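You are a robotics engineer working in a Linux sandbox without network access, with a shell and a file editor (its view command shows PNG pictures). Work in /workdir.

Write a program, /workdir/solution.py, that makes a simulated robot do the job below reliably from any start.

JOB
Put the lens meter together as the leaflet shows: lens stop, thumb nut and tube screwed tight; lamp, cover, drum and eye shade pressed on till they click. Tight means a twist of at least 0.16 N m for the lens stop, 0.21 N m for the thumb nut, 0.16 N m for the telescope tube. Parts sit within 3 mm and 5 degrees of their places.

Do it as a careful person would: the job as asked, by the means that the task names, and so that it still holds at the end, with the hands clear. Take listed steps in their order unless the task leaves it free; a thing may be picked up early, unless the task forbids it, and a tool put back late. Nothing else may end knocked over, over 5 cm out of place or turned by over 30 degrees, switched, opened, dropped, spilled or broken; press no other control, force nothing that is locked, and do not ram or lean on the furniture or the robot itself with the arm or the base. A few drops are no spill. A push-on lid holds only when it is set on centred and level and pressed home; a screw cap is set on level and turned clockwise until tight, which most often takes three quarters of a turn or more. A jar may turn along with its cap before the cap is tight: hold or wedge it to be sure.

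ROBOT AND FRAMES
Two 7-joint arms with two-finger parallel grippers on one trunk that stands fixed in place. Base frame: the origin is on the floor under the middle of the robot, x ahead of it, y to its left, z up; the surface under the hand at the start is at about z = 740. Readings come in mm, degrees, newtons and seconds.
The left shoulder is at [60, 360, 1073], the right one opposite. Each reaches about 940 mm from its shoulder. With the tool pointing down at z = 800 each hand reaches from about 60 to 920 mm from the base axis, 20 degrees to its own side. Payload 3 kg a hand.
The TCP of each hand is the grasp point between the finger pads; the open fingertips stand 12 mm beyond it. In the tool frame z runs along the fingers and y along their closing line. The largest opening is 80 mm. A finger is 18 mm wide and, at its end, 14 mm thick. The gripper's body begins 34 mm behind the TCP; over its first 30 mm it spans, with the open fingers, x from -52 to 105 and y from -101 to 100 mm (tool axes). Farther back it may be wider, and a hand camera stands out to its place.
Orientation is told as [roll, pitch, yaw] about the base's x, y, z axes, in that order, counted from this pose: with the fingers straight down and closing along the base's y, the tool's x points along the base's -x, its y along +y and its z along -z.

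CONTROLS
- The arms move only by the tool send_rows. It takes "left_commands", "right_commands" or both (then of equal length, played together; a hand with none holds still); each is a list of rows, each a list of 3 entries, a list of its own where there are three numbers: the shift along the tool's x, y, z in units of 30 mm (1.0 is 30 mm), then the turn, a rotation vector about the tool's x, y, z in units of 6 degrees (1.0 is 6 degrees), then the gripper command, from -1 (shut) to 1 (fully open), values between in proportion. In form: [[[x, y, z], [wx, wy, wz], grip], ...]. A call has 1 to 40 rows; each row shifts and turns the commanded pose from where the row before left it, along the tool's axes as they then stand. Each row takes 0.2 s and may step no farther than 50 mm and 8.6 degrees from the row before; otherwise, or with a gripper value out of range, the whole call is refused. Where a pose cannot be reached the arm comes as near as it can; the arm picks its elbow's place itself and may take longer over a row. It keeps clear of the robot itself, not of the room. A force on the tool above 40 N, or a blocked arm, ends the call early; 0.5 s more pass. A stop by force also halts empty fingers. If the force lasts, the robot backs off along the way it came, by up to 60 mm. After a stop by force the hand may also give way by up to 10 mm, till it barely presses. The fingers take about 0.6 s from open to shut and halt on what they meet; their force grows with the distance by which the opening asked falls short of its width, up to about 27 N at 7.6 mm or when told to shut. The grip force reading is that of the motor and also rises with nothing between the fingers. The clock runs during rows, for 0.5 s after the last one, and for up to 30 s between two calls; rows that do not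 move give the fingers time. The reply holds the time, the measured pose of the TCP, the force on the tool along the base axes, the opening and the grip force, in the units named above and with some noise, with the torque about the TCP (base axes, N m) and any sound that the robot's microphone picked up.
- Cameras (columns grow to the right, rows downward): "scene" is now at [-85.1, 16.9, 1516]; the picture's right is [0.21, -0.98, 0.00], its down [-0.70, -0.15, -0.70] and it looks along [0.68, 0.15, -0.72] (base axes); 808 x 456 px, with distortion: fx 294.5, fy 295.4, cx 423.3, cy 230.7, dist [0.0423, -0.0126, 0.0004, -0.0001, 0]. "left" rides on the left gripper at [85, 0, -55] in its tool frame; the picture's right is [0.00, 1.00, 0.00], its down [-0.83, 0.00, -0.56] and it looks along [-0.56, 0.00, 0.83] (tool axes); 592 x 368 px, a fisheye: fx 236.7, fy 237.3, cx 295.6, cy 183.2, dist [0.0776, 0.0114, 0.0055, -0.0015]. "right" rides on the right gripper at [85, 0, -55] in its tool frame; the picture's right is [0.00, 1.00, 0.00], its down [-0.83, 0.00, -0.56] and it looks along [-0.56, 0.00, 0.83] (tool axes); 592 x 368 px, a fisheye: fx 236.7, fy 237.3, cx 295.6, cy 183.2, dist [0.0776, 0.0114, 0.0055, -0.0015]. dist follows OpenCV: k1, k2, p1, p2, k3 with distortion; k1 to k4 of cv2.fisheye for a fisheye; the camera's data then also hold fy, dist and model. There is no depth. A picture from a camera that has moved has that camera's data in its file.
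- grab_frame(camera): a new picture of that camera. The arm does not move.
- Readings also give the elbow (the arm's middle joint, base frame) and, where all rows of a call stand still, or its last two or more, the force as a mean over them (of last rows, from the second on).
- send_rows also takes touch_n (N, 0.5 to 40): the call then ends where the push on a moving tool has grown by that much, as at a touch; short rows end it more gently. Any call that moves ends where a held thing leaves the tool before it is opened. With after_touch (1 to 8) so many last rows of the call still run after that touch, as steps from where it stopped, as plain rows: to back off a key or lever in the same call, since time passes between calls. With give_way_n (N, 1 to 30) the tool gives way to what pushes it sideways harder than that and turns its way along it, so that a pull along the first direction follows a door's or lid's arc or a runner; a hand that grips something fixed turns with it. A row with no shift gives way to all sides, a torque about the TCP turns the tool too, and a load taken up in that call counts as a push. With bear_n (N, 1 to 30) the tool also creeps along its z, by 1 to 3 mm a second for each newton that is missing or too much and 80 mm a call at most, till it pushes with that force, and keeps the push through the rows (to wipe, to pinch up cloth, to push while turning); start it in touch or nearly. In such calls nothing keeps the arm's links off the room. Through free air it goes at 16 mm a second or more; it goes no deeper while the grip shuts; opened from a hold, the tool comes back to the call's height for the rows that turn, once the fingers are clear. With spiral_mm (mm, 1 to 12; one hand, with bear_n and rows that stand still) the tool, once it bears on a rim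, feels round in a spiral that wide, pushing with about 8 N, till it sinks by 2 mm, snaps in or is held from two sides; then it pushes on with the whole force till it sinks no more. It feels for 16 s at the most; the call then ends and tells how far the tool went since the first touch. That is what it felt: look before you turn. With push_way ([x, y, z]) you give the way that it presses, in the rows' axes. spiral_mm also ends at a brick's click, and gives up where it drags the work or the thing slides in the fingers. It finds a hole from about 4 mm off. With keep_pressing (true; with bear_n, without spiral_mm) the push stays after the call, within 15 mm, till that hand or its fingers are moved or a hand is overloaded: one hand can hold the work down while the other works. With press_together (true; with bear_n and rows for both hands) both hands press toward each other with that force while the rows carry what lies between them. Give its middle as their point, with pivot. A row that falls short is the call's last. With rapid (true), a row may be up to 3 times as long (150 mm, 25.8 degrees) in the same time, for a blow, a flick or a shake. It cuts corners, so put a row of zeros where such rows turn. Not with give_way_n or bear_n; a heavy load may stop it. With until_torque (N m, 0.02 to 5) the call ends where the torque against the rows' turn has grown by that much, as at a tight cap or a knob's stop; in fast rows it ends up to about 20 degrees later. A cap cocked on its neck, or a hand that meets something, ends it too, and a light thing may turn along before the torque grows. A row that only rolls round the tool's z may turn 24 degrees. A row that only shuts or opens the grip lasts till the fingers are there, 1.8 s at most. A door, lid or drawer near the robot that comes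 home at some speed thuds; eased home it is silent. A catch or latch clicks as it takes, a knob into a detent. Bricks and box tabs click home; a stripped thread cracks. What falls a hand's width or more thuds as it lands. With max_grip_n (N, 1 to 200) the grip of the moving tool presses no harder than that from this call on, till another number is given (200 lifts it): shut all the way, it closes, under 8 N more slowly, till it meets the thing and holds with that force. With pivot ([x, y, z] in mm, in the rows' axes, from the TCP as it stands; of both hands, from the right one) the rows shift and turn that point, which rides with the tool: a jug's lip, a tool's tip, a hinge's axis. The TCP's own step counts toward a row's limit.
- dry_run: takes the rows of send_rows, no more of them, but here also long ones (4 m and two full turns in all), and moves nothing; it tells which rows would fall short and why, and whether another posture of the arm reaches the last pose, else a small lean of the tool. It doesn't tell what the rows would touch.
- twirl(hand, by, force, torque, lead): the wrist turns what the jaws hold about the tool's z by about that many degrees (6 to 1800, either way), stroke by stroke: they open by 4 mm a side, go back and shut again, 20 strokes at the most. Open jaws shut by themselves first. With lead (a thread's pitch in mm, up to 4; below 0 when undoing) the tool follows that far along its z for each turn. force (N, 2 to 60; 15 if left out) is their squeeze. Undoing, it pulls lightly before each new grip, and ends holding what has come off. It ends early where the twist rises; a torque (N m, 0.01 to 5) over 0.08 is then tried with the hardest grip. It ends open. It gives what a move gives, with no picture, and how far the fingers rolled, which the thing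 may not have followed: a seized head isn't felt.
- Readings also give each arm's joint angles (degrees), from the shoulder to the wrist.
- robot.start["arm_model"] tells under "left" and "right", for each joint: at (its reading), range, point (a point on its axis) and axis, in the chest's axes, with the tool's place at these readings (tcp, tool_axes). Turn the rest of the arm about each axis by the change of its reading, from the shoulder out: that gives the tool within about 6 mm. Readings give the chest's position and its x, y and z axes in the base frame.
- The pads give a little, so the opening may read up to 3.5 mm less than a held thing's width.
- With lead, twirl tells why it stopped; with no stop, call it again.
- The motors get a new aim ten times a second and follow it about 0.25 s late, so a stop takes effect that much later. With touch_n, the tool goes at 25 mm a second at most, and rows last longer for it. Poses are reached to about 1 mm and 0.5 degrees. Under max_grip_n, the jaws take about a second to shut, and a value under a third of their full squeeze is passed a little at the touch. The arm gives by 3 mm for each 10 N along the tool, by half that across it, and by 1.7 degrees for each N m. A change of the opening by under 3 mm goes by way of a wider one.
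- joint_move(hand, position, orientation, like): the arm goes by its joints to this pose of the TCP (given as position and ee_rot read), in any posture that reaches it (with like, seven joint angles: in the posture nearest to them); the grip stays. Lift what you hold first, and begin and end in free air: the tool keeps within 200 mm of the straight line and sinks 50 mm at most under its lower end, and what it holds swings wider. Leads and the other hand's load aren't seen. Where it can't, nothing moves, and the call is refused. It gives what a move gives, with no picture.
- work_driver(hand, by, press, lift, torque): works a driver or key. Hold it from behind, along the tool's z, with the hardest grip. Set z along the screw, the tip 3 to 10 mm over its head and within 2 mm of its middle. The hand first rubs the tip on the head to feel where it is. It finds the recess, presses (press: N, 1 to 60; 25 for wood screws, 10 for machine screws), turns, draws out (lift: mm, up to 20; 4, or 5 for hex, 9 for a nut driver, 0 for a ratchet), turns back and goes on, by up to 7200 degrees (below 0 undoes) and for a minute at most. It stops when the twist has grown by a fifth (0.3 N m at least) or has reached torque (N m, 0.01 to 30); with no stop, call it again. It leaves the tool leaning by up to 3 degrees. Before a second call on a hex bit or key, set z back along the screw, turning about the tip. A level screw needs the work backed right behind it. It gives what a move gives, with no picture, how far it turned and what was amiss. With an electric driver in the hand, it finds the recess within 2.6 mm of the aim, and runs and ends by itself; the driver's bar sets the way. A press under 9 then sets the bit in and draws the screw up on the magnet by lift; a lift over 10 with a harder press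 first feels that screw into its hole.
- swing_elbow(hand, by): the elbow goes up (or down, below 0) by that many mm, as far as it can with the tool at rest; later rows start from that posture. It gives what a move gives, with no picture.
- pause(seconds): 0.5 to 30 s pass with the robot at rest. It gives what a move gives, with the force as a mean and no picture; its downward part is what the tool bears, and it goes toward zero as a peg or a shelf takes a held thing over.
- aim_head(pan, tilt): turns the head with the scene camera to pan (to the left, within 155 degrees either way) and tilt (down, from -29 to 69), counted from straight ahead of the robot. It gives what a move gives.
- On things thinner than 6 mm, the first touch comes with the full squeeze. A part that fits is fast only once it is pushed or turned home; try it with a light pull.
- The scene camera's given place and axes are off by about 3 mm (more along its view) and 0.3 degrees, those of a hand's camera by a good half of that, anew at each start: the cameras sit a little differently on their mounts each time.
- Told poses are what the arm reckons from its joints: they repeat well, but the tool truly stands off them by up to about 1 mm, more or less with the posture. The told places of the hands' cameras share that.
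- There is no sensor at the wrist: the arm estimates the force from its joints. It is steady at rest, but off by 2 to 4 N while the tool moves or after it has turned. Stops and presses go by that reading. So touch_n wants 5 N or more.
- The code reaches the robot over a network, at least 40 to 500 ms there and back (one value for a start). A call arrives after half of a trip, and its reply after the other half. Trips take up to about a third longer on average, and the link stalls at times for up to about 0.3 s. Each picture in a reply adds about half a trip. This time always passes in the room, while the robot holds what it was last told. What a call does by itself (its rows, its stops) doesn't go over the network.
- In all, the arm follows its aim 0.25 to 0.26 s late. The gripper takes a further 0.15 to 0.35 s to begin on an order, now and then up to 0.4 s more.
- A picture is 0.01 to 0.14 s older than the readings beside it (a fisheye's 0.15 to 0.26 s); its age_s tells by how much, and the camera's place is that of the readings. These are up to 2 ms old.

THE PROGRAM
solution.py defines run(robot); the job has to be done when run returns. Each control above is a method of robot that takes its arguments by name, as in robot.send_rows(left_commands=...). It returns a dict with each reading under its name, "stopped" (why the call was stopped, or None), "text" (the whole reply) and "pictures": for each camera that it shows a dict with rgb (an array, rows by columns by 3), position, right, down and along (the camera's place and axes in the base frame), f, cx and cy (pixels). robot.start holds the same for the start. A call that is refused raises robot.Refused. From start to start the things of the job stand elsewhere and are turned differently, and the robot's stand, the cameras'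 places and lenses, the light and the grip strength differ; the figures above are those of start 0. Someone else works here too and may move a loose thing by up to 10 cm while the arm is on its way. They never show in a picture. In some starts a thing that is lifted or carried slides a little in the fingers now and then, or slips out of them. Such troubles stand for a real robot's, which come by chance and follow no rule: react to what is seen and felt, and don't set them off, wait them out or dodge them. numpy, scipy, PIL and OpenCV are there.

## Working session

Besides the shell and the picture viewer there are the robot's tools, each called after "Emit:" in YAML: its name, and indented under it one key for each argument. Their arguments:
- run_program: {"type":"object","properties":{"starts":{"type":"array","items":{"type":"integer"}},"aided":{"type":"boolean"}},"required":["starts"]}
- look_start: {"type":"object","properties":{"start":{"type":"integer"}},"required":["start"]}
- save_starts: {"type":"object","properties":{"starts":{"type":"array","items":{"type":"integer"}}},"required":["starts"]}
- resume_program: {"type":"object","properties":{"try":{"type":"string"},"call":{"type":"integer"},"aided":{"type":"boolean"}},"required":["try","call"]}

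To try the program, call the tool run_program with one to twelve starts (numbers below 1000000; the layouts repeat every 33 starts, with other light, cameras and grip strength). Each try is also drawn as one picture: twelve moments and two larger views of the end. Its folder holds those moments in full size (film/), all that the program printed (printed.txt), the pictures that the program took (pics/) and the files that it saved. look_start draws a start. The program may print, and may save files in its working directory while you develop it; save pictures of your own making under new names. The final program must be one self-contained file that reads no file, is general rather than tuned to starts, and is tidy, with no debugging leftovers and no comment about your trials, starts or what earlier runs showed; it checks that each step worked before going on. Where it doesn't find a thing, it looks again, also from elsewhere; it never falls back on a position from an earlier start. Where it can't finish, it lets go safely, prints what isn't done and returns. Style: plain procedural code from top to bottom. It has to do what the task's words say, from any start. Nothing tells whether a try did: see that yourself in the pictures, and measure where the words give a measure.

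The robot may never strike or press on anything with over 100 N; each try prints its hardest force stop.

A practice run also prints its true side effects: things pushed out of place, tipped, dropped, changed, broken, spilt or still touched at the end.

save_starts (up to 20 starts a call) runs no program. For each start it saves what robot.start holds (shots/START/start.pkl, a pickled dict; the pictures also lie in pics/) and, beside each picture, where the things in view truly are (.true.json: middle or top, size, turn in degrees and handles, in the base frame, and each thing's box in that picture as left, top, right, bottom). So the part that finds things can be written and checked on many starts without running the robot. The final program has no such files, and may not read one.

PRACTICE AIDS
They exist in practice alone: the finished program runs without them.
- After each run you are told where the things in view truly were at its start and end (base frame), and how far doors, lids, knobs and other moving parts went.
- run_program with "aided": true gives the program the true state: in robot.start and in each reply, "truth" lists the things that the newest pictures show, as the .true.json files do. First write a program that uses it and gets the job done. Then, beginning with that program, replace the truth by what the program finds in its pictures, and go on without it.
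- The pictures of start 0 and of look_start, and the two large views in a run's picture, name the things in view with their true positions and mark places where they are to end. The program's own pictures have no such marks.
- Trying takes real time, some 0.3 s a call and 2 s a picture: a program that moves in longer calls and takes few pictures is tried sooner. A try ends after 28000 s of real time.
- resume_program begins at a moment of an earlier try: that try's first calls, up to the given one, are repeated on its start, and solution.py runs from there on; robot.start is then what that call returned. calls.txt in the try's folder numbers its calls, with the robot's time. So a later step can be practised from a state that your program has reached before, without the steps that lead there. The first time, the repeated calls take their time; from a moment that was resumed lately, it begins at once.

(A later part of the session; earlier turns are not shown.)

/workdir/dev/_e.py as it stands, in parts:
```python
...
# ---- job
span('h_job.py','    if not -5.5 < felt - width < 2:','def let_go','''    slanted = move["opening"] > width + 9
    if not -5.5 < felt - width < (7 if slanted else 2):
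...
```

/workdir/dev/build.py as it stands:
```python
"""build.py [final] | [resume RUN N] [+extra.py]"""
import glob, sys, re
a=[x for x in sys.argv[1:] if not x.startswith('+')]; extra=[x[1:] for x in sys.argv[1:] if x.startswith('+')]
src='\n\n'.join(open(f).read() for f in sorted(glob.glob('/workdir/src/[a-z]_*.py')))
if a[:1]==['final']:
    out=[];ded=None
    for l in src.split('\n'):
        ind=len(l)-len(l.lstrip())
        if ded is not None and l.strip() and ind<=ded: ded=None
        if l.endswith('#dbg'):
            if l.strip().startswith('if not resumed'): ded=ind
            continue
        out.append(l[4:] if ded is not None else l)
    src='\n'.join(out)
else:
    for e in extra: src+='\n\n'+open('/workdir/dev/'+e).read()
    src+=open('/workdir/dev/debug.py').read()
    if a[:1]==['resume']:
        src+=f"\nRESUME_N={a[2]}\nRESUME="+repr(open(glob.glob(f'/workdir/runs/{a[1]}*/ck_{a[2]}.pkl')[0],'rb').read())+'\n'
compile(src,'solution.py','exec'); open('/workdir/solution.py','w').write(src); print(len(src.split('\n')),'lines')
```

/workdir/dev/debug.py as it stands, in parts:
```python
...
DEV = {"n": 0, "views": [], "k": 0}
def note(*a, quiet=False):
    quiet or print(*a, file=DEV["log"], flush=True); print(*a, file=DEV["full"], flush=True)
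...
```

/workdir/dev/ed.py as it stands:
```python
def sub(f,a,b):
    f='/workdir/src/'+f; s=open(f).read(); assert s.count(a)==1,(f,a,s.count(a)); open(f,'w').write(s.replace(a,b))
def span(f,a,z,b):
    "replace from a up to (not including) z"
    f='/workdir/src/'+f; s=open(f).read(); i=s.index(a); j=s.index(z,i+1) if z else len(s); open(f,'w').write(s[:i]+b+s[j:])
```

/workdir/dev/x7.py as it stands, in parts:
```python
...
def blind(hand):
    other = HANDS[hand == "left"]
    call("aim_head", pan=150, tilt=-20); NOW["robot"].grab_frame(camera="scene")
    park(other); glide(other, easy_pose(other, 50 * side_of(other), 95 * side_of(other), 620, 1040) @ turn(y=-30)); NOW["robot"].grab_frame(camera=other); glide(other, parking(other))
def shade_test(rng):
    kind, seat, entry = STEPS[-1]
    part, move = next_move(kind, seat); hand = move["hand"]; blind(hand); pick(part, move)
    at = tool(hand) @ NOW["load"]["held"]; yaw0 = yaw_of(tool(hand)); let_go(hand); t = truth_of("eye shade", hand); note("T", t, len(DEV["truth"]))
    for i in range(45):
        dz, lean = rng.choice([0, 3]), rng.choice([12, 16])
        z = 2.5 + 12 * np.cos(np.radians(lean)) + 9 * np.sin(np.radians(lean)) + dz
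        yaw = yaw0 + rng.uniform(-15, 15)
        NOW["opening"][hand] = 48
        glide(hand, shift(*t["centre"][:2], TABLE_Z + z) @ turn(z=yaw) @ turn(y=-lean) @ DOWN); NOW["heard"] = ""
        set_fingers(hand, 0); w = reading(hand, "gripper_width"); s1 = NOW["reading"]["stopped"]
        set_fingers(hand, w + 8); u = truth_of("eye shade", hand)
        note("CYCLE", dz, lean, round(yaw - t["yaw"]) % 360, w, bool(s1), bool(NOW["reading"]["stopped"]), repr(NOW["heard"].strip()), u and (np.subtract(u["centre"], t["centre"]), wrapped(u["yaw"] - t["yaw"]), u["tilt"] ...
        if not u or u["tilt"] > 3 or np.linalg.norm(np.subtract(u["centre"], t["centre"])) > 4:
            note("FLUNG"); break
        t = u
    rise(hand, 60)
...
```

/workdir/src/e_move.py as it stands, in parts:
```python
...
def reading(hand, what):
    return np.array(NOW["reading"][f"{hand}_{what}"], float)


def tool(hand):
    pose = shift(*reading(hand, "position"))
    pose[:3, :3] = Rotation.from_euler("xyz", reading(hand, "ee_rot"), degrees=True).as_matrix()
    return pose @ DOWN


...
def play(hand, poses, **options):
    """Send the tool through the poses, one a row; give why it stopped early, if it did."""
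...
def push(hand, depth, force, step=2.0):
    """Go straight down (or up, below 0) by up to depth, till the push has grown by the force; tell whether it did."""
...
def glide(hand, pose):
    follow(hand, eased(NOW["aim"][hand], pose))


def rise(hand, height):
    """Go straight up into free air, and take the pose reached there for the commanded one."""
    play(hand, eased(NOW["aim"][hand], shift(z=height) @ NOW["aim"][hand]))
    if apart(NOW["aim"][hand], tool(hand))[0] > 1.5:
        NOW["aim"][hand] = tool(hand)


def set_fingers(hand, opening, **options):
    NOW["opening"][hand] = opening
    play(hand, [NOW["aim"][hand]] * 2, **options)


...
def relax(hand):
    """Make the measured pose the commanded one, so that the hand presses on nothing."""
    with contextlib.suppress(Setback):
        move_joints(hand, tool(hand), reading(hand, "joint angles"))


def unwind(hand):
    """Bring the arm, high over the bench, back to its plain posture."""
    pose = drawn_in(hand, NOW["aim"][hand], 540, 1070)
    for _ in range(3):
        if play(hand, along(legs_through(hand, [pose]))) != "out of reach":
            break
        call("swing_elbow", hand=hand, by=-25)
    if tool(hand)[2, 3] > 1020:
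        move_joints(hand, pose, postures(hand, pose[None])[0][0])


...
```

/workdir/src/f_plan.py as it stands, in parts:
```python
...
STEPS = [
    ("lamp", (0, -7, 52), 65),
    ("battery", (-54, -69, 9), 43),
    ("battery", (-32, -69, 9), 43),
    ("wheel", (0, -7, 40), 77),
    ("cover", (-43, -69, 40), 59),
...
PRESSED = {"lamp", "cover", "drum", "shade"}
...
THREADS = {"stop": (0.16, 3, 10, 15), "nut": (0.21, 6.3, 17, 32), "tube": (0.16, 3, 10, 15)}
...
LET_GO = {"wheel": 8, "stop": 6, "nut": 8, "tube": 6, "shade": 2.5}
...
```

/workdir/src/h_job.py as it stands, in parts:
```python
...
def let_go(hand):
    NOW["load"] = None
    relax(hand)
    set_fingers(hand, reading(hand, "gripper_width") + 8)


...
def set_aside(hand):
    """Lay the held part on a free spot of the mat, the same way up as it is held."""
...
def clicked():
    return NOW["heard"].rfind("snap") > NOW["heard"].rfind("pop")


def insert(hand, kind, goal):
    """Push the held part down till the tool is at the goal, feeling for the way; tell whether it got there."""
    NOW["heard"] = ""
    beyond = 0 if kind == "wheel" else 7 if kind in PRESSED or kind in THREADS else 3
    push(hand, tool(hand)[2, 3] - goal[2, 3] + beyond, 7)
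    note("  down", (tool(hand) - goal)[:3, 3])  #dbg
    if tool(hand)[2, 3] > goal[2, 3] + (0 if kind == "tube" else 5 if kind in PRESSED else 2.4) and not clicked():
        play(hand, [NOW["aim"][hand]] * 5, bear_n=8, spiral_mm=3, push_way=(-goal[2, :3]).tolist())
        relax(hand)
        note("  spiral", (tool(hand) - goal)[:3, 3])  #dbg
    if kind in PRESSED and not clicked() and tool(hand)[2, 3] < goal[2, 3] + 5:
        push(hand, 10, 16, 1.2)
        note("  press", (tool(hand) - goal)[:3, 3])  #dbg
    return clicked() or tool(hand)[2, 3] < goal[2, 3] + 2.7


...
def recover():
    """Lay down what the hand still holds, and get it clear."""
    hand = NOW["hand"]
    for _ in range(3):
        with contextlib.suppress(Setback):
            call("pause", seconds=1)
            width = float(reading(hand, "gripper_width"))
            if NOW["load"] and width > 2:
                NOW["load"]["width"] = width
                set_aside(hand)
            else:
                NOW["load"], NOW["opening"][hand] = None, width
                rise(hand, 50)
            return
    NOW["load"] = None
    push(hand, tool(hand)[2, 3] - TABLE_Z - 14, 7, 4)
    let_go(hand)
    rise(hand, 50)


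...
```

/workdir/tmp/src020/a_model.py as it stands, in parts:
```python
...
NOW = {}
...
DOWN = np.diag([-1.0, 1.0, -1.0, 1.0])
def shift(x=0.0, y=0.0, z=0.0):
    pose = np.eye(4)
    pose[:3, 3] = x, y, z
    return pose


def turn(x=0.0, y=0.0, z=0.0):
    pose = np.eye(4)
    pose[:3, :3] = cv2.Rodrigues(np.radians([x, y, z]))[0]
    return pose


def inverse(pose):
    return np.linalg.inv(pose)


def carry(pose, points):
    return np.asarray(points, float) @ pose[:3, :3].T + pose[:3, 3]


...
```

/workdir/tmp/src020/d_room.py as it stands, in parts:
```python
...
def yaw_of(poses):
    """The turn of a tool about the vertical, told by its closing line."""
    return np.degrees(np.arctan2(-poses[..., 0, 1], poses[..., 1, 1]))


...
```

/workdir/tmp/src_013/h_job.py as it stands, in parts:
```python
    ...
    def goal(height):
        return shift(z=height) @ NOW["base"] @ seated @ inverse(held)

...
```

```bash
cd /workdir && ls runs | tail -30; grep -n -v CYCLE runs/020_start24/log.txt | tail -50 | cut -c1-220
```

```text
019_start17
019_start19
019_start2
019_start21
019_start22
019_start28
019_start3
019_start31
019_start9
020_start11
020_start12
020_start20
020_start21
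020_start23
020_start24
020_start25
020_start26
020_start27
020_start31
020_start32
020_start4
021_start14
021_start17
021_start19
021_start20
021_start26
021_start4
mock2
mock3
mock7
276:  inspect [707.51  -4.93 795.08] 1029
277:     maybe shade 0.35 [666. -53. 827.] up [-0.93 -0.    0.38]
278:     maybe shade 0.35 [656. -48. 826.] up [-1.   -0.    0.02]
279:  inspect [ 707.2  -121.04  795.08] 1039
280:     maybe shade 0.37 [661. -73. 837.] up [-1.    0.   -0.02]
281:     maybe shade 0.36 [667. -75. 849.] up [-1.   -0.   -0.03]
282:  inspect [694.87 -62.42 885.08] 1050
283:missing ['shade']
284:SETBACK 1091 no shade is in sight
285:found base 0.6 [671. -62. 771.] 
286:  inspect [657.5  -60.16 938.08] 1114
287:  inspect [611.8  -58.49 790.08] 1125
288:     maybe shade 0.42 [615.  20. 759.] up [-1.    0.   -0.02]
289:  inspect [707.39  -4.87 795.08] 1136
290:  inspect [ 707.01 -120.98  795.08] 1146
291:     maybe shade 0.51 [762. -82. 757.] up [-0.98  0.    0.21]
292:     maybe shade 0.43 [668. -77. 848.] up [-1. -0. -0.]
293:found shade 0.51 [762. -82. 757.] up [-0.98  0.    0.21]
294:missing []
295:SETBACK 1157 no hand can take the shade to its place
296:found base 0.61 [671. -62. 771.] 
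297:  gone shade 0.0 [763. -81. 757.] up [-0.98 -0.    0.21]
298:  inspect [761.88 -81.54 757.09] 1178
299:  inspect [657.5  -60.16 938.08] 1187
300:     maybe shade 0.64 [657.  10. 764.] up [-1.    0.   -0.06]
301:     maybe shade 0.6 [656.  11. 769.] up [-1.    0.    0.06]
302:  inspect [612.01 -58.49 790.08] 1198
303:  inspect [707.58  -4.84 795.08] 1209
304:  inspect [ 707.23 -120.94  795.08] 1219
305:     maybe shade 0.38 [669. -75. 847.] up [-1.   -0.   -0.04]
306:     maybe shade 0.37 [675. -71. 846.] up [-1. -0.  0.]
307:  inspect [694.92 -62.31 885.08] 1230
308:     lead 0.34 shade [517.56 258.66 757.06]
309:  inspect [517.56 258.66 757.06] 1271
310:missing ['shade']
311:SETBACK 1280 no shade is in sight
312:found base 0.6 [671. -62. 771.] 
313:  inspect [761.88 -81.54 757.09] 1301
314:  inspect [657.5  -60.16 938.08] 1310
315:  inspect [611.72 -58.57 790.08] 1321
316:  inspect [707.31  -4.94 795.08] 1332
317:     maybe shade 0.36 [656. -48. 825.] up [-1.    0.    0.04]
318:  inspect [ 706.94 -121.04  795.08] 1342
319:     maybe shade 0.43 [667. -76. 847.] up [-1.    0.   -0.01]
320:     maybe shade 0.38 [667. -75. 846.] up [-1.   -0.   -0.03]
321:  inspect [694.63 -62.41 885.08] 1353
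322:missing ['shade']
323:SETBACK 1394 no shade is in sight
324:RESULT [] 1
325:END real 5353 cpu 489 clock 3382.6 calls 1405 pics 286
```

```bash
cd /workdir && cat src/d_room.py; cat dev/mock.py dev/c.py dev/v.py
```

```text
# ---------------------------------------------------------------- room for the hand

MARGINS = (1, 2, 4, 7, 11, 16)


def standing(but=None):
    """The meter and the loose parts, as a list of (solids, pose)."""
    loose = [(SHAPES[part["kind"]], part["pose"]) for part in NOW["loose"] if part is not but]
    return loose + ([(solids_of("base"), NOW["base"])] if NOW["base"] is not None else [])


def forget(part):
    """Strike a part from the loose ones, and keep a trace of where it was."""
    NOW["loose"] = [other for other in NOW["loose"] if other is not part]
    NOW["traces"].insert(0, (part["kind"], carry(part["pose"], middle(part["kind"]))))


def slices(solid):
    """A solid that narrows toward its top, cut into layers."""
    form, x, y, a, b, bottom, top, paint = solid
    if form != "cone" or a <= b:
        return [solid]
    radii, levels = np.linspace(a, b, 6), np.linspace(bottom, top, 6)
    return [(form, x, y, *radii[i:i + 2], *levels[i:i + 2], paint) for i in range(5)]


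def relief(but=None):
    """Maps of how high things stand on the bench, widened by each of the margins."""
    layers = [carry(pose, creases([layer], max(1.0, layer[3] / 50))[:, :3])
              for solids, pose in [(FIXTURES, NOW["mat"]), *standing(but)]
              for solid in solids if not hollow(solid) for layer in slices(solid)]
    heights = np.zeros((1300, 2200), np.float32)
    for points in sorted(layers, key=lambda points: points[:, 2].max()):
        hull = cv2.convexHull(np.int32(np.rint(points[:, 1::-1] + [1100, 0])))
        cv2.fillConvexPoly(heights, hull, points[:, 2].max())
    maps = []
    for growth in np.diff((0, *MARGINS)):
        heights = cv2.dilate(heights, cv2.getStructuringElement(cv2.MORPH_ELLIPSE, (2 * growth + 1,) * 2))
        maps.append(heights)
    return maps


def skin(solids, step):
    """Points all over the faces of boxes."""
    found = []
    for _, x, y, a, b, bottom, top, _ in solids:
        ends = (x - a / 2, x + a / 2), (y - b / 2, y + b / 2), (bottom, top)
        points = np.stack(np.meshgrid(*[np.linspace(*end, int(np.ptp(end) / step) + 2) for end in ends]), -1)
        outer = np.ones(points.shape[:3], bool)
        outer[1:-1, 1:-1, 1:-1] = False
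        found.append(points[outer])
    return np.vstack(found)


def fingers(opening):
    return skin([("box", 0, side * (opening + thick) / 2, wide, thick, back, front, None) for side in (-1, 1)
                 for wide, thick, back, front in ((18, 14, 2, 12), (19, 18, -10, 2), (20, 22, -20, -10),
                                                  (21, 26.5, -34, -20))], 5)


def cells(points):
    return np.int32(points[..., 0] + 0.5).clip(0, 1299), np.int32(points[..., 1] + 1100.5).clip(0, 2199)


def sunk(heights, poses, points):
    """For each pose, how far the points that ride with it reach down into a height map."""
    depths = []
    for some in np.array_split(np.float32(poses), len(poses) // 50 + 1):
        carried = (some[:, :3, :3] @ np.float32(points).T + some[:, :3, 3:]).swapaxes(1, 2)
        depths.append((heights[cells(carried)] - carried[..., 2]).max(1))
    return np.concatenate(depths)


def crowding(maps, poses, opening):
    """For each tool pose, a cost that grows as the hand nears things; infinite where it meets them."""
    body, tips = skin(HAND, 7), fingers(opening)
    cost = np.zeros(len(poses))
    near_tips = near_body = np.arange(len(poses))
    for heights, margin, tip_cost, body_cost in zip(maps[::-1], MARGINS[::-1], (0.05, 0.1, 0.4, 1.2, 3, np.inf),
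                                                    (0.2, 0.4, 1, 3, 8, np.inf)):
        near_tips, near_body = [some[sunk(heights, poses[some], points) > -clear]
                                for some, points, clear in ((near_tips, tips, 1), (near_body, body, margin))]
        cost[near_tips] += tip_cost
        cost[near_body] += body_cost
    return cost


# ---------------------------------------------------------------- reach of the arms


def yaw_of(poses):
    """The turn of a tool about the vertical, told by its closing line."""
    return np.degrees(np.arctan2(-poses[..., 0, 1], poses[..., 1, 1]))


def wrapped(angles):
    return (angles + 180) % 360 - 180


def side_of(hand):
    return 1 if hand == "left" else -1


def shoulder(hand):
    return carry(NOW["chest"], NOW["arms"][hand]["point"][0])


def bearing(hand, poses):
    away = poses[..., :3, 3] - shoulder(hand)
    return np.degrees(np.arctan2(away[..., 1], away[..., 0]))


def wound(hand, poses):
    """The yaw of tool poses, counted so that the wrist can turn straight from one to another."""
    middle_yaw = bearing(hand, poses) - 45 * side_of(hand)
    return middle_yaw + wrapped(yaw_of(poses) - middle_yaw)


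def chain(hand, angles):
    """For rows of joint angles: the joints' points, their axes and the tool's pose."""
    arm = NOW["arms"][hand]
    pose, points, axes = np.tile(NOW["chest"], (len(angles), 1, 1)), [], []
    for change, point, axis in zip((angles - arm["at"]).T, arm["point"], arm["axis"]):
        points.append(pose[:, :3, :3] @ point + pose[:, :3, 3])
        axes.append(pose[:, :3, :3] @ axis)
        step = np.tile(np.eye(4), (len(angles), 1, 1))
        step[:, :3, :3] = Rotation.from_rotvec(np.outer(change, axis), degrees=True).as_matrix()
        step[:, :3, 3] = point - step[:, :3, :3] @ point
        pose = pose @ step
    return np.stack(points, 1), np.stack(axes, 1), pose @ arm["tool"]


def postures(hand, poses):
    """Joint angles, elbow up, for tool poses, and whether each is reached."""
    limits, side = np.array(NOW["arms"][hand]["range"]).T, side_of(hand)
    angles = np.tile([0.0, 30, 0, 100, 0, 50, 0], (len(poses), 1))
    angles[:, 0] = -side * bearing(hand, poses)
    angles[:, 6] = side * (wound(hand, poses) - bearing(hand, poses))
    ease = np.array([1, 1, 0.35, 1, 1, 1, 1])
    for _ in range(14):
        points, axes, tools = chain(hand, angles)
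        turns = Rotation.from_matrix(poses[:, :3, :3] @ tools[:, :3, :3].swapaxes(1, 2)).as_rotvec()
        error = np.c_[(poses - tools)[:, :3, 3] / 300, turns]
        slopes = np.dstack([np.cross(axes, tools[:, None, :3, 3] - points) / 300, axes]) * ease[:, None]
        step = slopes @ np.linalg.solve(slopes.swapaxes(1, 2) @ slopes + 1e-3 * np.eye(6), error[..., None])
        step = np.degrees(step[..., 0]) * ease
        angles = np.clip(angles + step / np.maximum(1, abs(step).max(1, keepdims=True) / 20), *limits)
    return angles, abs(error).max(1) < 0.003


def strain(hand, maps, poses):
    """For each tool pose, a cost that grows near poses that failed and near the arm's limits; infinite beyond."""
    angles, reached = postures(hand, poses)
    low, high = np.array(NOW["arms"][hand]["range"]).T
    low[3] = 31
    spare = np.minimum(angles - low, high - angles)
    points = chain(hand, angles)[0]
    underside = 62 * unit(lattice(*[np.arange(-3, 4)] * 2, -2.5)).reshape(-1, 3)
    for share in (0, 0.2, 0.4, 0.6, 0.8):
        forearm = np.tile(np.eye(4), (len(poses), 1, 1))
        forearm[:, :3, 3] = points[:, 4] + share * (points[:, 3] - points[:, 4])
        reached &= sunk(maps[-1], forearm, underside) < -8
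    cost = (np.maximum(0, 1 - spare / 25) ** 2).sum(1) * 3 + (angles[:, 4] / 70) ** 2 + abs(angles[:, 6]) / 300
    cost += np.maximum(0, 20 - angles[:, 1]) / 20
    for failed in NOW["failed"][hand]:
        off = abs(poses - failed)
        cost += 3 * ((off[:, :2, 3].max(1) < 30) & (off[:, :3, :3].max((1, 2)) < 0.35))
    return np.where(reached & np.all(spare > [4, 4, 4, 1, 4, 4, 4], 1), cost, np.inf)


def trouble(hand, maps, poses, opening):
    cost = crowding(maps, poses, opening)
    free = np.isfinite(cost)
    if free.any():
        cost[free] += strain(hand, maps, poses[free])
    return cost
"""mock.py START [slip-kinds...]: logic test of solution.py on a crude kinematic stand-in"""
from env import *
import types, runpy
s=int(sys.argv[1]); slips=list(sys.argv[2:]); rng=np.random.default_rng(s)
world(s); d=NOW['reading']; NOW['failed']={h:[] for h in HANDS}
for k in wanted(): NOW['loose'].append(dict(kind=k,pose=shift(*free_spots(k,relief(),np.arange(-100,130,20),1)[0])))
parts=NOW['loose']; base=NOW['base']; mat=NOW['mat']
T={h:tool(h) for h in HANDS}; W={h:80. for h in HANDS}; H={h:None for h in HANDS}; S=dict(t=0.,hard=True)
Minv=np.linalg.inv(np.float32([[1/3,1,-0.5],[1/3,-1,-0.5],[1/3,0,1]]))
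def col(p): l,_,r,b,_,_=PAINTS[p or 'steel']; return np.exp(np.array([l+4.85+(0.25 if p in(None,'steel') else 0),r,b])@Minv)-10
def render(h):
    pic=dict(d['pictures'][h]); v=make_view(h,pic,T[h],W[h]); px=lattice(np.arange(592),np.arange(368))[...,:2].swapaxes(0,1).reshape(-1,2)
    rays=to_rays(v,px); eye=eye_pose(v)[:3,3]; D=np.full(len(rays),np.inf); C=np.tile([150.,138,116],(len(rays),1))
    pads=[("box",0.4,sd*(W[h]/2+4.1),17.5,8.2,-5.6,10,"black") for sd in(-1,1)]
    for sol,P in [(SHAPES['mat'],mat),(SHAPES['base'],base),(pads,T[h])]+[(SHAPES[p['kind']],p['pose']) for p in parts]:
        q=carry(P,creases(sol,4.)[:,:3]); c=unit(q.mean(0)-eye); m=np.flatnonzero(rays@c>(unit(q-eye)@c).min()-0.003)
        if not len(m): continue
        dep,wh=cast(sol,P,eye,rays[m]); ok=dep<D[m]; m,dep,wh=m[ok],dep[ok],wh[ok]; D[m]=dep
        loc=carry(inverse(P),eye+rays[m]*dep[:,None]); A=np.array([x[1:7] for x in sol],float)[wh]
        flat=np.minimum(abs(loc[:,2]-A[:,4]),abs(loc[:,2]-A[:,5]))<0.1; xs=abs(abs(loc[:,0]-A[:,0])-A[:,2]/2)<0.1
        C[m]=np.array([col(x[7]) if x[7] or not hollow(x) else col('black') for x in sol])[wh]*np.where(flat,1.08,np.where(xs,0.72,0.86))[:,None]
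    pic['rgb']=np.uint8(np.clip(cv2.GaussianBlur(C.reshape(368,592,3),(0,0),0.8)+rng.normal(0,1.5,(368,592,3)),0,255)); return pic
def reply(stopped=None,**k):
    r=dict(d,stopped=stopped,clock=round(S['t'],1),**k); r.pop('arm_model')
    for h in HANDS:
        r[h+'_position']=T[h][:3,3].round(1).tolist(); r[h+'_ee_rot']=Rotation.from_matrix((T[h]@DOWN)[:3,:3]).as_euler('xyz',degrees=True).round(1).tolist(); r[h+'_gripper_width']=round(W[h],1)
        r[h+'_wrist_torque']=[0,0,0.4 if H[h] and S['hard'] else 0]
    return r
class Refused(Exception): pass
def send_rows(touch_n=None,rapid=False,max_grip_n=None,bear_n=None,spiral_mm=None,push_way=None,**k):
    (key,rows),=k.items(); h=key.split('_')[0]; assert 1<=len(rows)<=40; json.dumps(rows)
    if max_grip_n: S['hard']=max_grip_n>50
    for sh,tu,g in rows:
        if np.linalg.norm(sh)*30>50*(1+2*rapid) or np.linalg.norm(tu)*6>8.6*(1+2*rapid): print('ROW TOO LONG',sh,tu); raise Refused('row too long')
    S['t']+=0.8
    for sh,tu,g in rows:
        S['t']+=0.2; old=T[h]; T[h]=T[h]@shift(*np.array(sh)*30)@turn(*np.array(tu)*6); w=(g+1)*40
        if H[h] and w>W[h]:
            p=H[h][0]; H[h]=None
            if p.get('seat') is not None: p['pose'][2,3]=p['seat']
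        if not H[h]:
            for p in parts if w<W[h]-3 else []:
                ws=[max(W[h]/2-cast(SHAPES[p['kind']],p['pose'],carry(T[h],(x,sd*W[h]/2,z)),-sd*T[h][None,:3,1])[0][0] for x in(-8,-4,0,4,8) for z in(-6,0,6,11)) for sd in(-1,1)] if apart(p['pose'],T[h])[0]<120 else [-1,-1]
                if sum(ws)>w: W[h]=sum(ws); H[h]=(p,shift(0,(ws[0]-ws[1])/2,0)@inverse(T[h])@p['pose'],T[h][2,3])
            if not H[h]: W[h]=w
        if H[h]:
            p=H[h][0]; p['pose']=T[h]@H[h][1]
            if p['kind'] in slips and T[h][2,3]>H[h][2]+25:
                slips.remove(p['kind']); R=rests(p['kind']); H[h]=None; W[h]=0.; NOW['loose']=[q for q in parts if q is not p]; c=p['pose'][:2,3].copy()
                while 1:
                    p['pose']=shift(*c+rng.normal(0,25,2),740)@turn(z=rng.uniform(0,360))@R[rng.integers(1,len(R))]
                    if relief()[0][cells(carry(p['pose'],corners(p['kind'])))].max()<741: break
                print('DROP',p['kind'],carry(p['pose'],middle(p['kind'])),p['pose'][2,:3]); return reply('the held thing left the tool')
            for kind,seat,e in STEPS:
                off=carry(inverse(base),p['pose'][:3,3])-seat
                if kind==p['kind'] and np.hypot(*off[:2])<2 and off[2]<LET_GO.get(kind,0)+2 and p['pose'][2,2]>0.99:
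                    p['seat']=740+seat[2]; dz=LET_GO.get(kind,0)-off[2]
                    if touch_n and dz>0 and kind!='wheel':
                        T[h]=shift(z=dz)@T[h]; p['pose']=T[h]@H[h][1]; return reply("touch; row's line",**({'heard':'snap'} if kind in PRESSED else {}))
    return reply()
def joint_move(hand,position,orientation,like): T[hand]=rd({'_position':position,'_ee_rot':orientation},''); return reply()
robot=types.SimpleNamespace(start=d,Refused=Refused,send_rows=send_rows,joint_move=joint_move,dry_run=lambda **k:{},pause=lambda seconds:reply(),grab_frame=lambda camera:{'pictures':{camera:render(camera)}})
os.makedirs(f'/workdir/runs/mock{s}',exist_ok=True); os.chdir(f'/workdir/runs/mock{s}'); os.system('rm -f *')
runpy.run_path('/workdir/solution.py')['run'](robot)
"""c.py RUN a b : compact calls"""
from q import *
for r in rows(glob.glob('/workdir/runs/'+sys.argv[1])[0]):
    if int(sys.argv[2])<=r['n']<=int(sys.argv[3]):
        print(r['n'],r['t'],re.sub(r"[{}' ]|_commands|position.*","",r['a'])[:40],r['p'],r['r'],'F',r['F'],'T',r['T'],r['w'],r['g'],*([r['q']] if len(sys.argv)>4 else []),re.sub(r"stopped.*?hand\): |the commanded pose.*?(got|one)|the force on the tool changed by as much as was asked","~",r['s'])[:90])
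"""v.py RUN pattern [size cols] -> tmp/a.png of recorded overlays;  pattern '#12,13' = raw views"""
import sys,glob,pickle,re,cv2,numpy as np
from env import grid,lab,load
V,S=load(sys.argv[1])
size=int(sys.argv[3]) if len(sys.argv)>3 else 240; cols=int(sys.argv[4]) if len(sys.argv)>4 else 6
ims=[]
if sys.argv[2][0]=='#':
    for n in map(int,sys.argv[2][1:].split(',')):
        n=min(V,key=lambda k:abs(k-n)); ims.append(lab(cv2.resize(np.uint8(V[n]['rgb'])[::-1,::-1,::-1],None,fx=size/592,fy=size/592,interpolation=cv2.INTER_CUBIC),n))
for n,tag,uv,last,items in S:
    if not re.search(sys.argv[2],f'{n} {tag}'): continue
    rgb=np.uint8(V[n]['rgb'])
    c,r=((last.min(0)+last.max(0))/2,np.ptp(last,axis=0).max()/2+25) if len(last) else (np.array([296,184]),184)
    z=size/2/r; M=np.array([[-z,0,size/2+z*c[0]],[0,-z,size/2+z*c[1]]])
    im=cv2.warpAffine(rgb[...,::-1],M,(size,size),flags=cv2.INTER_CUBIC)
    for u in uv@M[:,:2].T+M[:,2]: cv2.circle(im,tuple((u*16).astype(int)),7,(255,0,255),-1,cv2.LINE_AA,4)
    ims.append(lab(im,f'{n} {tag}'))
cv2.imwrite('/workdir/tmp/a.png',grid(ims,min(cols,len(ims))))
```

```bash
cd /workdir && cat > dev/_t.py <<'E'
from ed import *
span('h_job.py','    beyond = 0 if kind == "wheel"','    return clicked() or tool','''    snaps = kind in PRESSED and kind not in LET_GO
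    beyond = 7 if snaps or kind in THREADS else 0 if kind in LET_GO else 3
    push(hand, tool(hand)[2, 3] - goal[2, 3] + beyond, 7)
    note("  down", (tool(hand) - goal)[:3, 3], reading(hand, "wrist_force"), NOW["heard"])  #dbg
    if tool(hand)[2, 3] > goal[2, 3] + (0 if kind == "tube" else 5 if snaps else 2.4) and not clicked():
        play(hand, [NOW["aim"][hand]] * 5, bear_n=8, spiral_mm=3, push_way=(-goal[2, :3]).tolist())
        relax(hand)
        note("  spiral", (tool(hand) - goal)[:3, 3])  #dbg
    if snaps and not clicked() and tool(hand)[2, 3] < goal[2, 3] + 5:
        push(hand, 10, 16, 1.2)
        note("  press", (tool(hand) - goal)[:3, 3])  #dbg
''')
sub('e_move.py','''    play(hand, [NOW["aim"][hand]] * 2, **options)
''','''    for _ in range(3):
        if not play(hand, [NOW["aim"][hand]] * 2, **options):
            break
''')
span('h_job.py','            if NOW["load"] and width > 2:','    NOW["load"] = None\n    push(hand, tool','''            if NOW["load"] and width > 2:
                NOW["load"]["width"] = width
                set_aside(hand)
                return
            if NOW["opening"][hand] == 0 and width > 2:
                let_go(hand)
            NOW["load"] = None
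            rise(hand, 50)
            return
''')
E
cd dev && python _t.py && cd .. && grep -h -A6 '^shade' runs/020_start{11,12,21,25,31,20}/log.txt | cut -c1-170 | head -70; grep -h -B12 -A3 snap runs/020_start12/full.txt | grep -v miss | tail -22 | cut -c1-260
```

```text
shade #763 t=1325.7 right pitch 0->-0 yaw 30->51 w38 cost 0.2  
  above 0.83 [1.64 0.07]
  near 0.69 [0.21 0.16]
  width 35.4 off [ 0.42 -0.1  -0.6 ] [ 0.   0.2 -0. ]
  in hand 0.67 [-0.12 -0.23 -0.16] 0.0 35.4
  base 0.78 [-0.27 -0.03  0.29] [-0.1  -0.22  0.01]
    #777 touch; line {'heard': 'snap'}
--
shade #643 t=1050.3 right pitch 8->8 yaw 70->34 w38 cost 1.2  
  above 0.77 [0.59 1.15]
  near 0.56 [-0.13  0.17]
  width 34.7 off [-0.26 -0.25 -0.32] [ 0.09  0.   -0.1 ]
  in hand 0.73 [-0.28  0.06 -0.39] 0.0 34.7
  base 0.82 [0.01 0.05 0.25] [ 0.09 -0.1  -0.09]
    #657 touch; line {'heard': 'snap'}
--
shade #701 t=1150.2 right pitch 41->-61 yaw 31->160 w38 cost 16.2  VIA [ 484.12 -118.12]
  above 0.49 [-5.62 -1.38]
  near 0.46 [ 0.17 -0.09]
  width 33.8 off [-0.06  0.49 -0.2 ] [ 0.06 -0.1   0.06]
    #714 touch; line 
shade #717 t=1191.5 right pitch -46->32 yaw -20->34 w38 cost 4.0  
  above 0.7 [-1.18 -2.55]
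  near 0.68 [0.23 0.05]
  width 35.2 off [-0.07 -0.08  0.27] [-0.13  0.14  0.12]
  in hand 0.79 [-0.21  0.14 -0.28] -0.0 35.2
  base 0.8 [-0.2   0.77 -0.52] [-0.03 -0.03 -0.58]
    #732 touch; line {'heard': 'snap'}
--
shade #715 t=1477.7 right pitch -0->-0 yaw -10->20 w38 cost 0.2  
  above 0.8 [ 0.24 -0.59]
  near 0.57 [0.19 0.24]
  width 33.6 off [-0.26 -0.2   0.2 ] [-0.3  0.   0.2]
  in hand 0.6 [-0.29 -0.05 -0.4 ] 0.0 33.6
  base 0.78 [-0.1   0.05  0.17] [ 0.04 -0.   -0.06]
    #729 touch; line {'heard': 'snap'}
--
shade #869 t=1340.3 right pitch 0->-0 yaw 10->30 w38 cost 0.2  
  above 0.74 [ 1.5  -0.36]
  near 0.6 [0.16 0.02]
  width 34.4 off [ 0.08  0.05 -0.39] [-0.1  0.  -0. ]
  in hand 0.63 [ 0.14 -0.01  0.19] 0.0 34.4
  base 0.82 [ 0.09  0.06 -0.08] [-0.04  0.06  0.06]
    #883 touch; line {'heard': 'snap'}
--
shade #1217 t=2330.4 right pitch -49->-37 yaw -161->20 w38 cost 20.3 SLANT [25. -2.  8.] VIA [ 533.35 -191.51]
  above 0.0 [ 0.27 -0.84]
  near 1.0 [-1.76  0.96]
  width 0.0 off [ 2.27 -1.72 -1.06] [-0.22  0.06 -0.16]
SETBACK 1226 the fingers did not shut on the shade as meant
found base 0.63 [725.  -7. 771.] 
  inspect [697.49 -11.7  849.57] 1252
--
shade #1383 t=2823.2 right pitch 50->-41 yaw 44->20 w38 cost 17.5  VIA [ 540.56 -188.89]
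  above 0.26 [-6.47 -4.86]
SETBACK 1387 the shade is not where it was
RESULT ['the nut is not felt to be tight'] 1
END real 3622 cpu 448 clock 2870.9 calls 1396 pics 233
--
shade #622 t=1297.5 right pitch 0->-0 yaw 0->28 w38 cost 0.2  
  above 0.79 [ 0.41 -1.08]
  near 0.54 [0.2  0.13]
  width 34.6 off [-0.65 -0.09  0.11] [ 0.2 -0.   0.1]
  in hand 0.67 [-0.07 -0.05 -0.1 ] 0.0 34.6
  base 0.78 [-0.16 -0.1  -0.21] [-0.06 -0.07 -0.11]
    #636 touch; line {'heard': 'snap'}
--
shade #668 t=1091.1 right pitch 0->-0 yaw 90->30 w38 cost 0.6  
  above 0.83 [ 0.91 -0.36]
  near 0.74 [0.1  0.25]
      #654 1066.8 send_r {'right_commands': 19} p[677.3, 32.4, 956.5] r[-0.2, -8.0, 33.6] F[1.8, -0.7, 0.8] T[0.16, 0.15, -0.04] w34.7 g23.1 q[25, 35, 9, 88, -7, 50, 3]  
  in hand 0.73 [-0.28  0.06 -0.39] 0.0 34.7
  base 0.82 [0.01 0.05 0.25] [ 0.09 -0.1  -0.09]
      #656 1068.5 send_r {'right_commands': 3} p[677.2, 31.9, 946.5] r[-0.1, -8.0, 33.6] F[0.9, 0.1, 1.3] T[0.1, 0.09, -0.09] w34.7 g23.5 q[25, 36, 9, 88, -7, 49, 3]  
      #657 1070.8 send_r {'right_commands': 8, 'touch_n': 7} p[678.0, 32.1, 938.1] r[-0.1, -8.0, 33.6] F[-1.2, -1.2, -1.3] T[0.15, -0.3, -0.03] w34.6 g22.5 q[25, 36, 9, 88, -7, 48, 3] stopped in row 8 (right hand): the force on the tool changed by as much as w
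  down [ 0.2   0.47 -0.44]
      #658 1071.6 joint_ {'hand': 'right', 'position': [678.0, 32.1, 938.1], 'orientation': [-0.1, -8.0, 33.6], 'like': [24.9, 36.4, 9.2, 88.5, -7.2, 47.7, 2.9]} p[678.0, 32.1, 938.1] r[-0.1, -8.0, 33.6] F[-1.5, -1.3, -1.4] T[0.15, -0.3, -0.02] w34.6 g23.5 q[2
      #659 1073.1 send_r {'right_commands': 2} p[678.0, 32.1, 938.1] r[-0.1, -8.0, 33.6] F[-1.5, -1.5, -1.7] T[0.16, -0.27, -0.04] w42.6 g0.1 q[25, 36, 9, 88, -7, 48, 3]  
--
  near 0.68 [0.23 0.05]
      #724 1205.2 send_r {'right_commands': 2} p[500.3, -124.2, 793.6] r[0.0, 45.8, -12.1] F[-1.6, -5.1, -1.1] T[0.82, -0.24, -0.3] w46.8 g0.2 q[11, 40, 10, 105, 17, 76, 22]  
      #725 1207.7 send_r {'right_commands': 9, 'touch_n': 9} p[500.1, -124.2, 759.3] r[0.0, 45.8, -12.1] F[-0.5, 0.9, 1.8] T[-0.2, -0.07, 0.07] w46.8 g0.0 q[12, 44, 9, 104, 17, 73, 22]  
      #726 1209.6 send_r {'right_commands': 2, 'max_grip_n': 200} p[500.0, -124.2, 759.3] r[0.0, 45.8, -12.1] F[0.0, 0.9, 1.6] T[-0.18, -0.06, 0.1] w35.2 g22.9 q[12, 44, 9, 104, 17, 73, 22]  
  width 35.2 off [-0.07 -0.08  0.27] [-0.13  0.14  0.12]
      #729 1216.6 send_r {'right_commands': 30} p[678.4, 31.0, 959.4] r[-0.1, -32.1, 33.5] F[-0.8, 2.1, -0.3] T[-0.14, -0.04, -0.24] w35.2 g23.0 q[20, 29, 12, 108, -16, 12, 10]  
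  in hand 0.79 [-0.21  0.14 -0.28] -0.0 35.2
  base 0.8 [-0.2   0.77 -0.52] [-0.03 -0.03 -0.58]
      #731 1218.3 send_r {'right_commands': 3} p[679.0, 31.7, 948.6] r[-0.1, -32.0, 33.0] F[-0.6, 4.0, -0.7] T[-0.3, 0.03, -0.21] w35.2 g23.5 q[21, 30, 10, 107, -17, 11, 12]  
      #732 1220.5 send_r {'right_commands': 8, 'touch_n': 7} p[678.8, 31.4, 941.0] r[0.0, -32.1, 33.0] F[-0.2, -1.6, -0.6] T[0.25, -0.09, 0.0] w35.2 g23.1 q[22, 31, 10, 108, -17, 10, 12] stopped in row 8 (right hand): the force on the tool changed by as much a
  down [ 0.06 -0.07  0.54]
      #733 1221.4 joint_ {'hand': 'right', 'position': [678.8, 31.4, 941.0], 'orientation': [-0.0, -32.1, 33.0], 'like': [21.7, 31.2, 10.0, 107.5, -17.1, 10.1, 11.8]} p[678.8, 31.4, 941.0] r[0.0, -32.1, 33.0] F[-0.3, -1.8, -0.6] T[0.25, -0.06, 0.0] w35.2 g22.6
      #734 1222.8 send_r {'right_commands': 2} p[678.8, 31.4, 941.0] r[0.0, -32.1, 33.0] F[-0.1, -1.7, -1.1] T[0.25, -0.09, 0.01] w43.2 g0.0 q[22, 31, 10, 107, -17, 10, 12]  
```

```bash
cd /workdir && python - <<'E'
s=open('dev/x7.py').read()
open('dev/x8.py','w').write(s[:s.index('def shade_test')]+'''
STEPS[:] = STEPS[13:] + STEPS[:13]
class Over(Exception): pass
def state_of(hand):
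    NOW["robot"].grab_frame(camera=hand)
    return {t["name"]: (np.round(carry(inverse(NOW["base"]), t["centre"]), 1).tolist(), t["tilt"]) for t in DEV["truth"] if "eye" in t["name"]}
def cycles(tag, seat, low, width, count):
    hand = NOW["hand"]; yaw0 = yaw_of(tool(hand)); blind(hand); s0 = state_of(hand); note("STATE", s0)
    for i in range(count):
        dz, lean = RNG.choice([0, 2]), RNG.choice([12, 16])
        z = low + 12 * np.cos(np.radians(lean)) + 9 * np.sin(np.radians(lean)) + dz
        grip = shift(*carry(NOW["base"], seat)) @ shift(*RNG.uniform(-0.3, 0.3, 2), z) @ turn(z=yaw0 + RNG.uniform(-15, 15)) @ turn(y=-lean) @ DOWN
        NOW["opening"][hand] = width + 10
        glide(hand, grip); NOW["heard"] = ""; n = DEV["n"]
        set_fingers(hand, 0); w = reading(hand, "gripper_width"); set_fingers(hand, w + 8); n = DEV["n"] - n
        s = state_of(hand); note("CYCLE", tag, dz, lean, w, "STOP" if n > 2 else "", repr(NOW["heard"].strip()), list(s.values()))
        if len(s) < len(s0) or any(np.linalg.norm(np.subtract(s[k][0], s0[k][0])) > 5 for k in s0 if k in s and s0[k][0][2] > 100): note("FLUNG"); raise Over
    rise(hand, 40)
_make_sure = make_sure
def make_sure(kind, seated):
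    global RNG
    RNG = np.random.default_rng(int(abs(NOW["base"][:2, 3]).sum() * 10))
    if kind == "shade": cycles("rest", STEPS[4][1], 2.5, 38, 25)
    _make_sure(kind, seated)
    if kind == "eyepiece": cycles("eye", STEPS[3][1], 15.5, 30, 15)
    if kind == "shade":
        hand = NOW["hand"]; yaw0 = yaw_of(tool(hand)); blind(hand); note("STATE", state_of(hand))
        for i in range(16):
            lean = RNG.choice([0, 0, 8, 16]); NOW["heard"] = ""
            goal = shift(*carry(NOW["base"], STEPS[4][1])) @ shift(*RNG.uniform(-0.7, 0.7, 2), 15) @ turn(z=yaw0 + RNG.uniform(-15, 15)) @ turn(y=-lean) @ DOWN @ shift(9 * np.sign(-lean), 0, -12)
            glide(hand, shift(z=12) @ goal); push(hand, 20, 14); f = reading(hand, "wrist_force")[2]; st = NOW["reading"]["stopped"]; relax(hand); gap = tool(hand)[2, 3] - goal[2, 3]; rise(hand, 15)
            note("CYCLE tamp", lean, f, round(gap, 1), "STOP" if st and "line" not in st else "", repr(NOW["heard"].strip()), list(state_of(hand).values()))
        rise(hand, 30); raise Over
_assemble = assemble
def assemble():
    try: _assemble()
    except Over: rise(NOW["hand"], 40)
''')
E
python dev/build.py && cd dev && OMP_NUM_THREADS=1 timeout 560 python mock.py 2 && tail -32 ../runs/mock2/log.txt
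```

```text
2092 lines
All done.
  above 0.82 [-0.05 -0.01]
  near 0.84 [0.06 0.02]
  width 31.9 off [-0.01  0.01  0.  ] [-0. -0. -0.]
  in hand 0.91 [0.01 0.01 0.02] -0.0 31.9
  base 0.83 [-0.09 -0.01  0.01] [-0.    0.02 -0.09]
    #510 touch; row's line 
  down [ 0.02 -0.03  0.04] [0. 0. 0.]  
  spiral [ 0.02 -0.03  0.04]
  strokes right 85 lean 0.0 cost 2.1
  base 0.81 [ 0.    0.04 -0.02] [-0.01  0.02 -0.03]
  tighten 0.4 16 0.4 0.0
  seated 0.85 0.85 0.79 [ 0.7  0.  -1. ]
eyepiece #578 t=827.2 right pitch 0->-0 yaw 60->36 w29.6 cost 0.1  
  above 0.77 [ 0.08 -0.05]
  near 0.75 [-0.02  0.01]
  width 29.5 off [-0.    0.01  0.01] [-0. -0.  0.]
  in hand 0.8 [-0.01  0.   -0.  ] -0.0 29.5
  base 0.85 [-0.1   0.   -0.02] [-0.02  0.01  0.04]
    #593 touch; row's line 
  down [-0.01 -0.02  0.1 ] [0. 0. 0.]  
  seated 0.82 0.82 0.92 [ 0.7  0.7 -1. ]
shade #597 t=850.2 right pitch 0->-0 yaw 30->36 w38 cost 0.2  
  above 0.85 [-0.13 -0.03]
  near 0.78 [ 0.08 -0.05]
  width 37.5 off [-0.02 -0.02  0.01] [-0. -0. -0.]
  in hand 0.68 [ 0.   -0.02  0.01] -0.0 37.5
  base 0.85 [ 0.05 -0.02  0.06] [-0.02 -0.01  0.07]
    #612 touch; row's line {'heard': 'snap'}
  down [0.03 0.01 0.02] [0. 0. 0.]  snap
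  seated 0.65 0.65 0.92 [ 0.7  0.7 -0.5]
RESULT [] 0
END real 48 cpu 48 clock 894.8 calls 624 pics 99
```

```bash
cd /workdir && python dev/build.py +x8.py
```

```text
2138 lines
```

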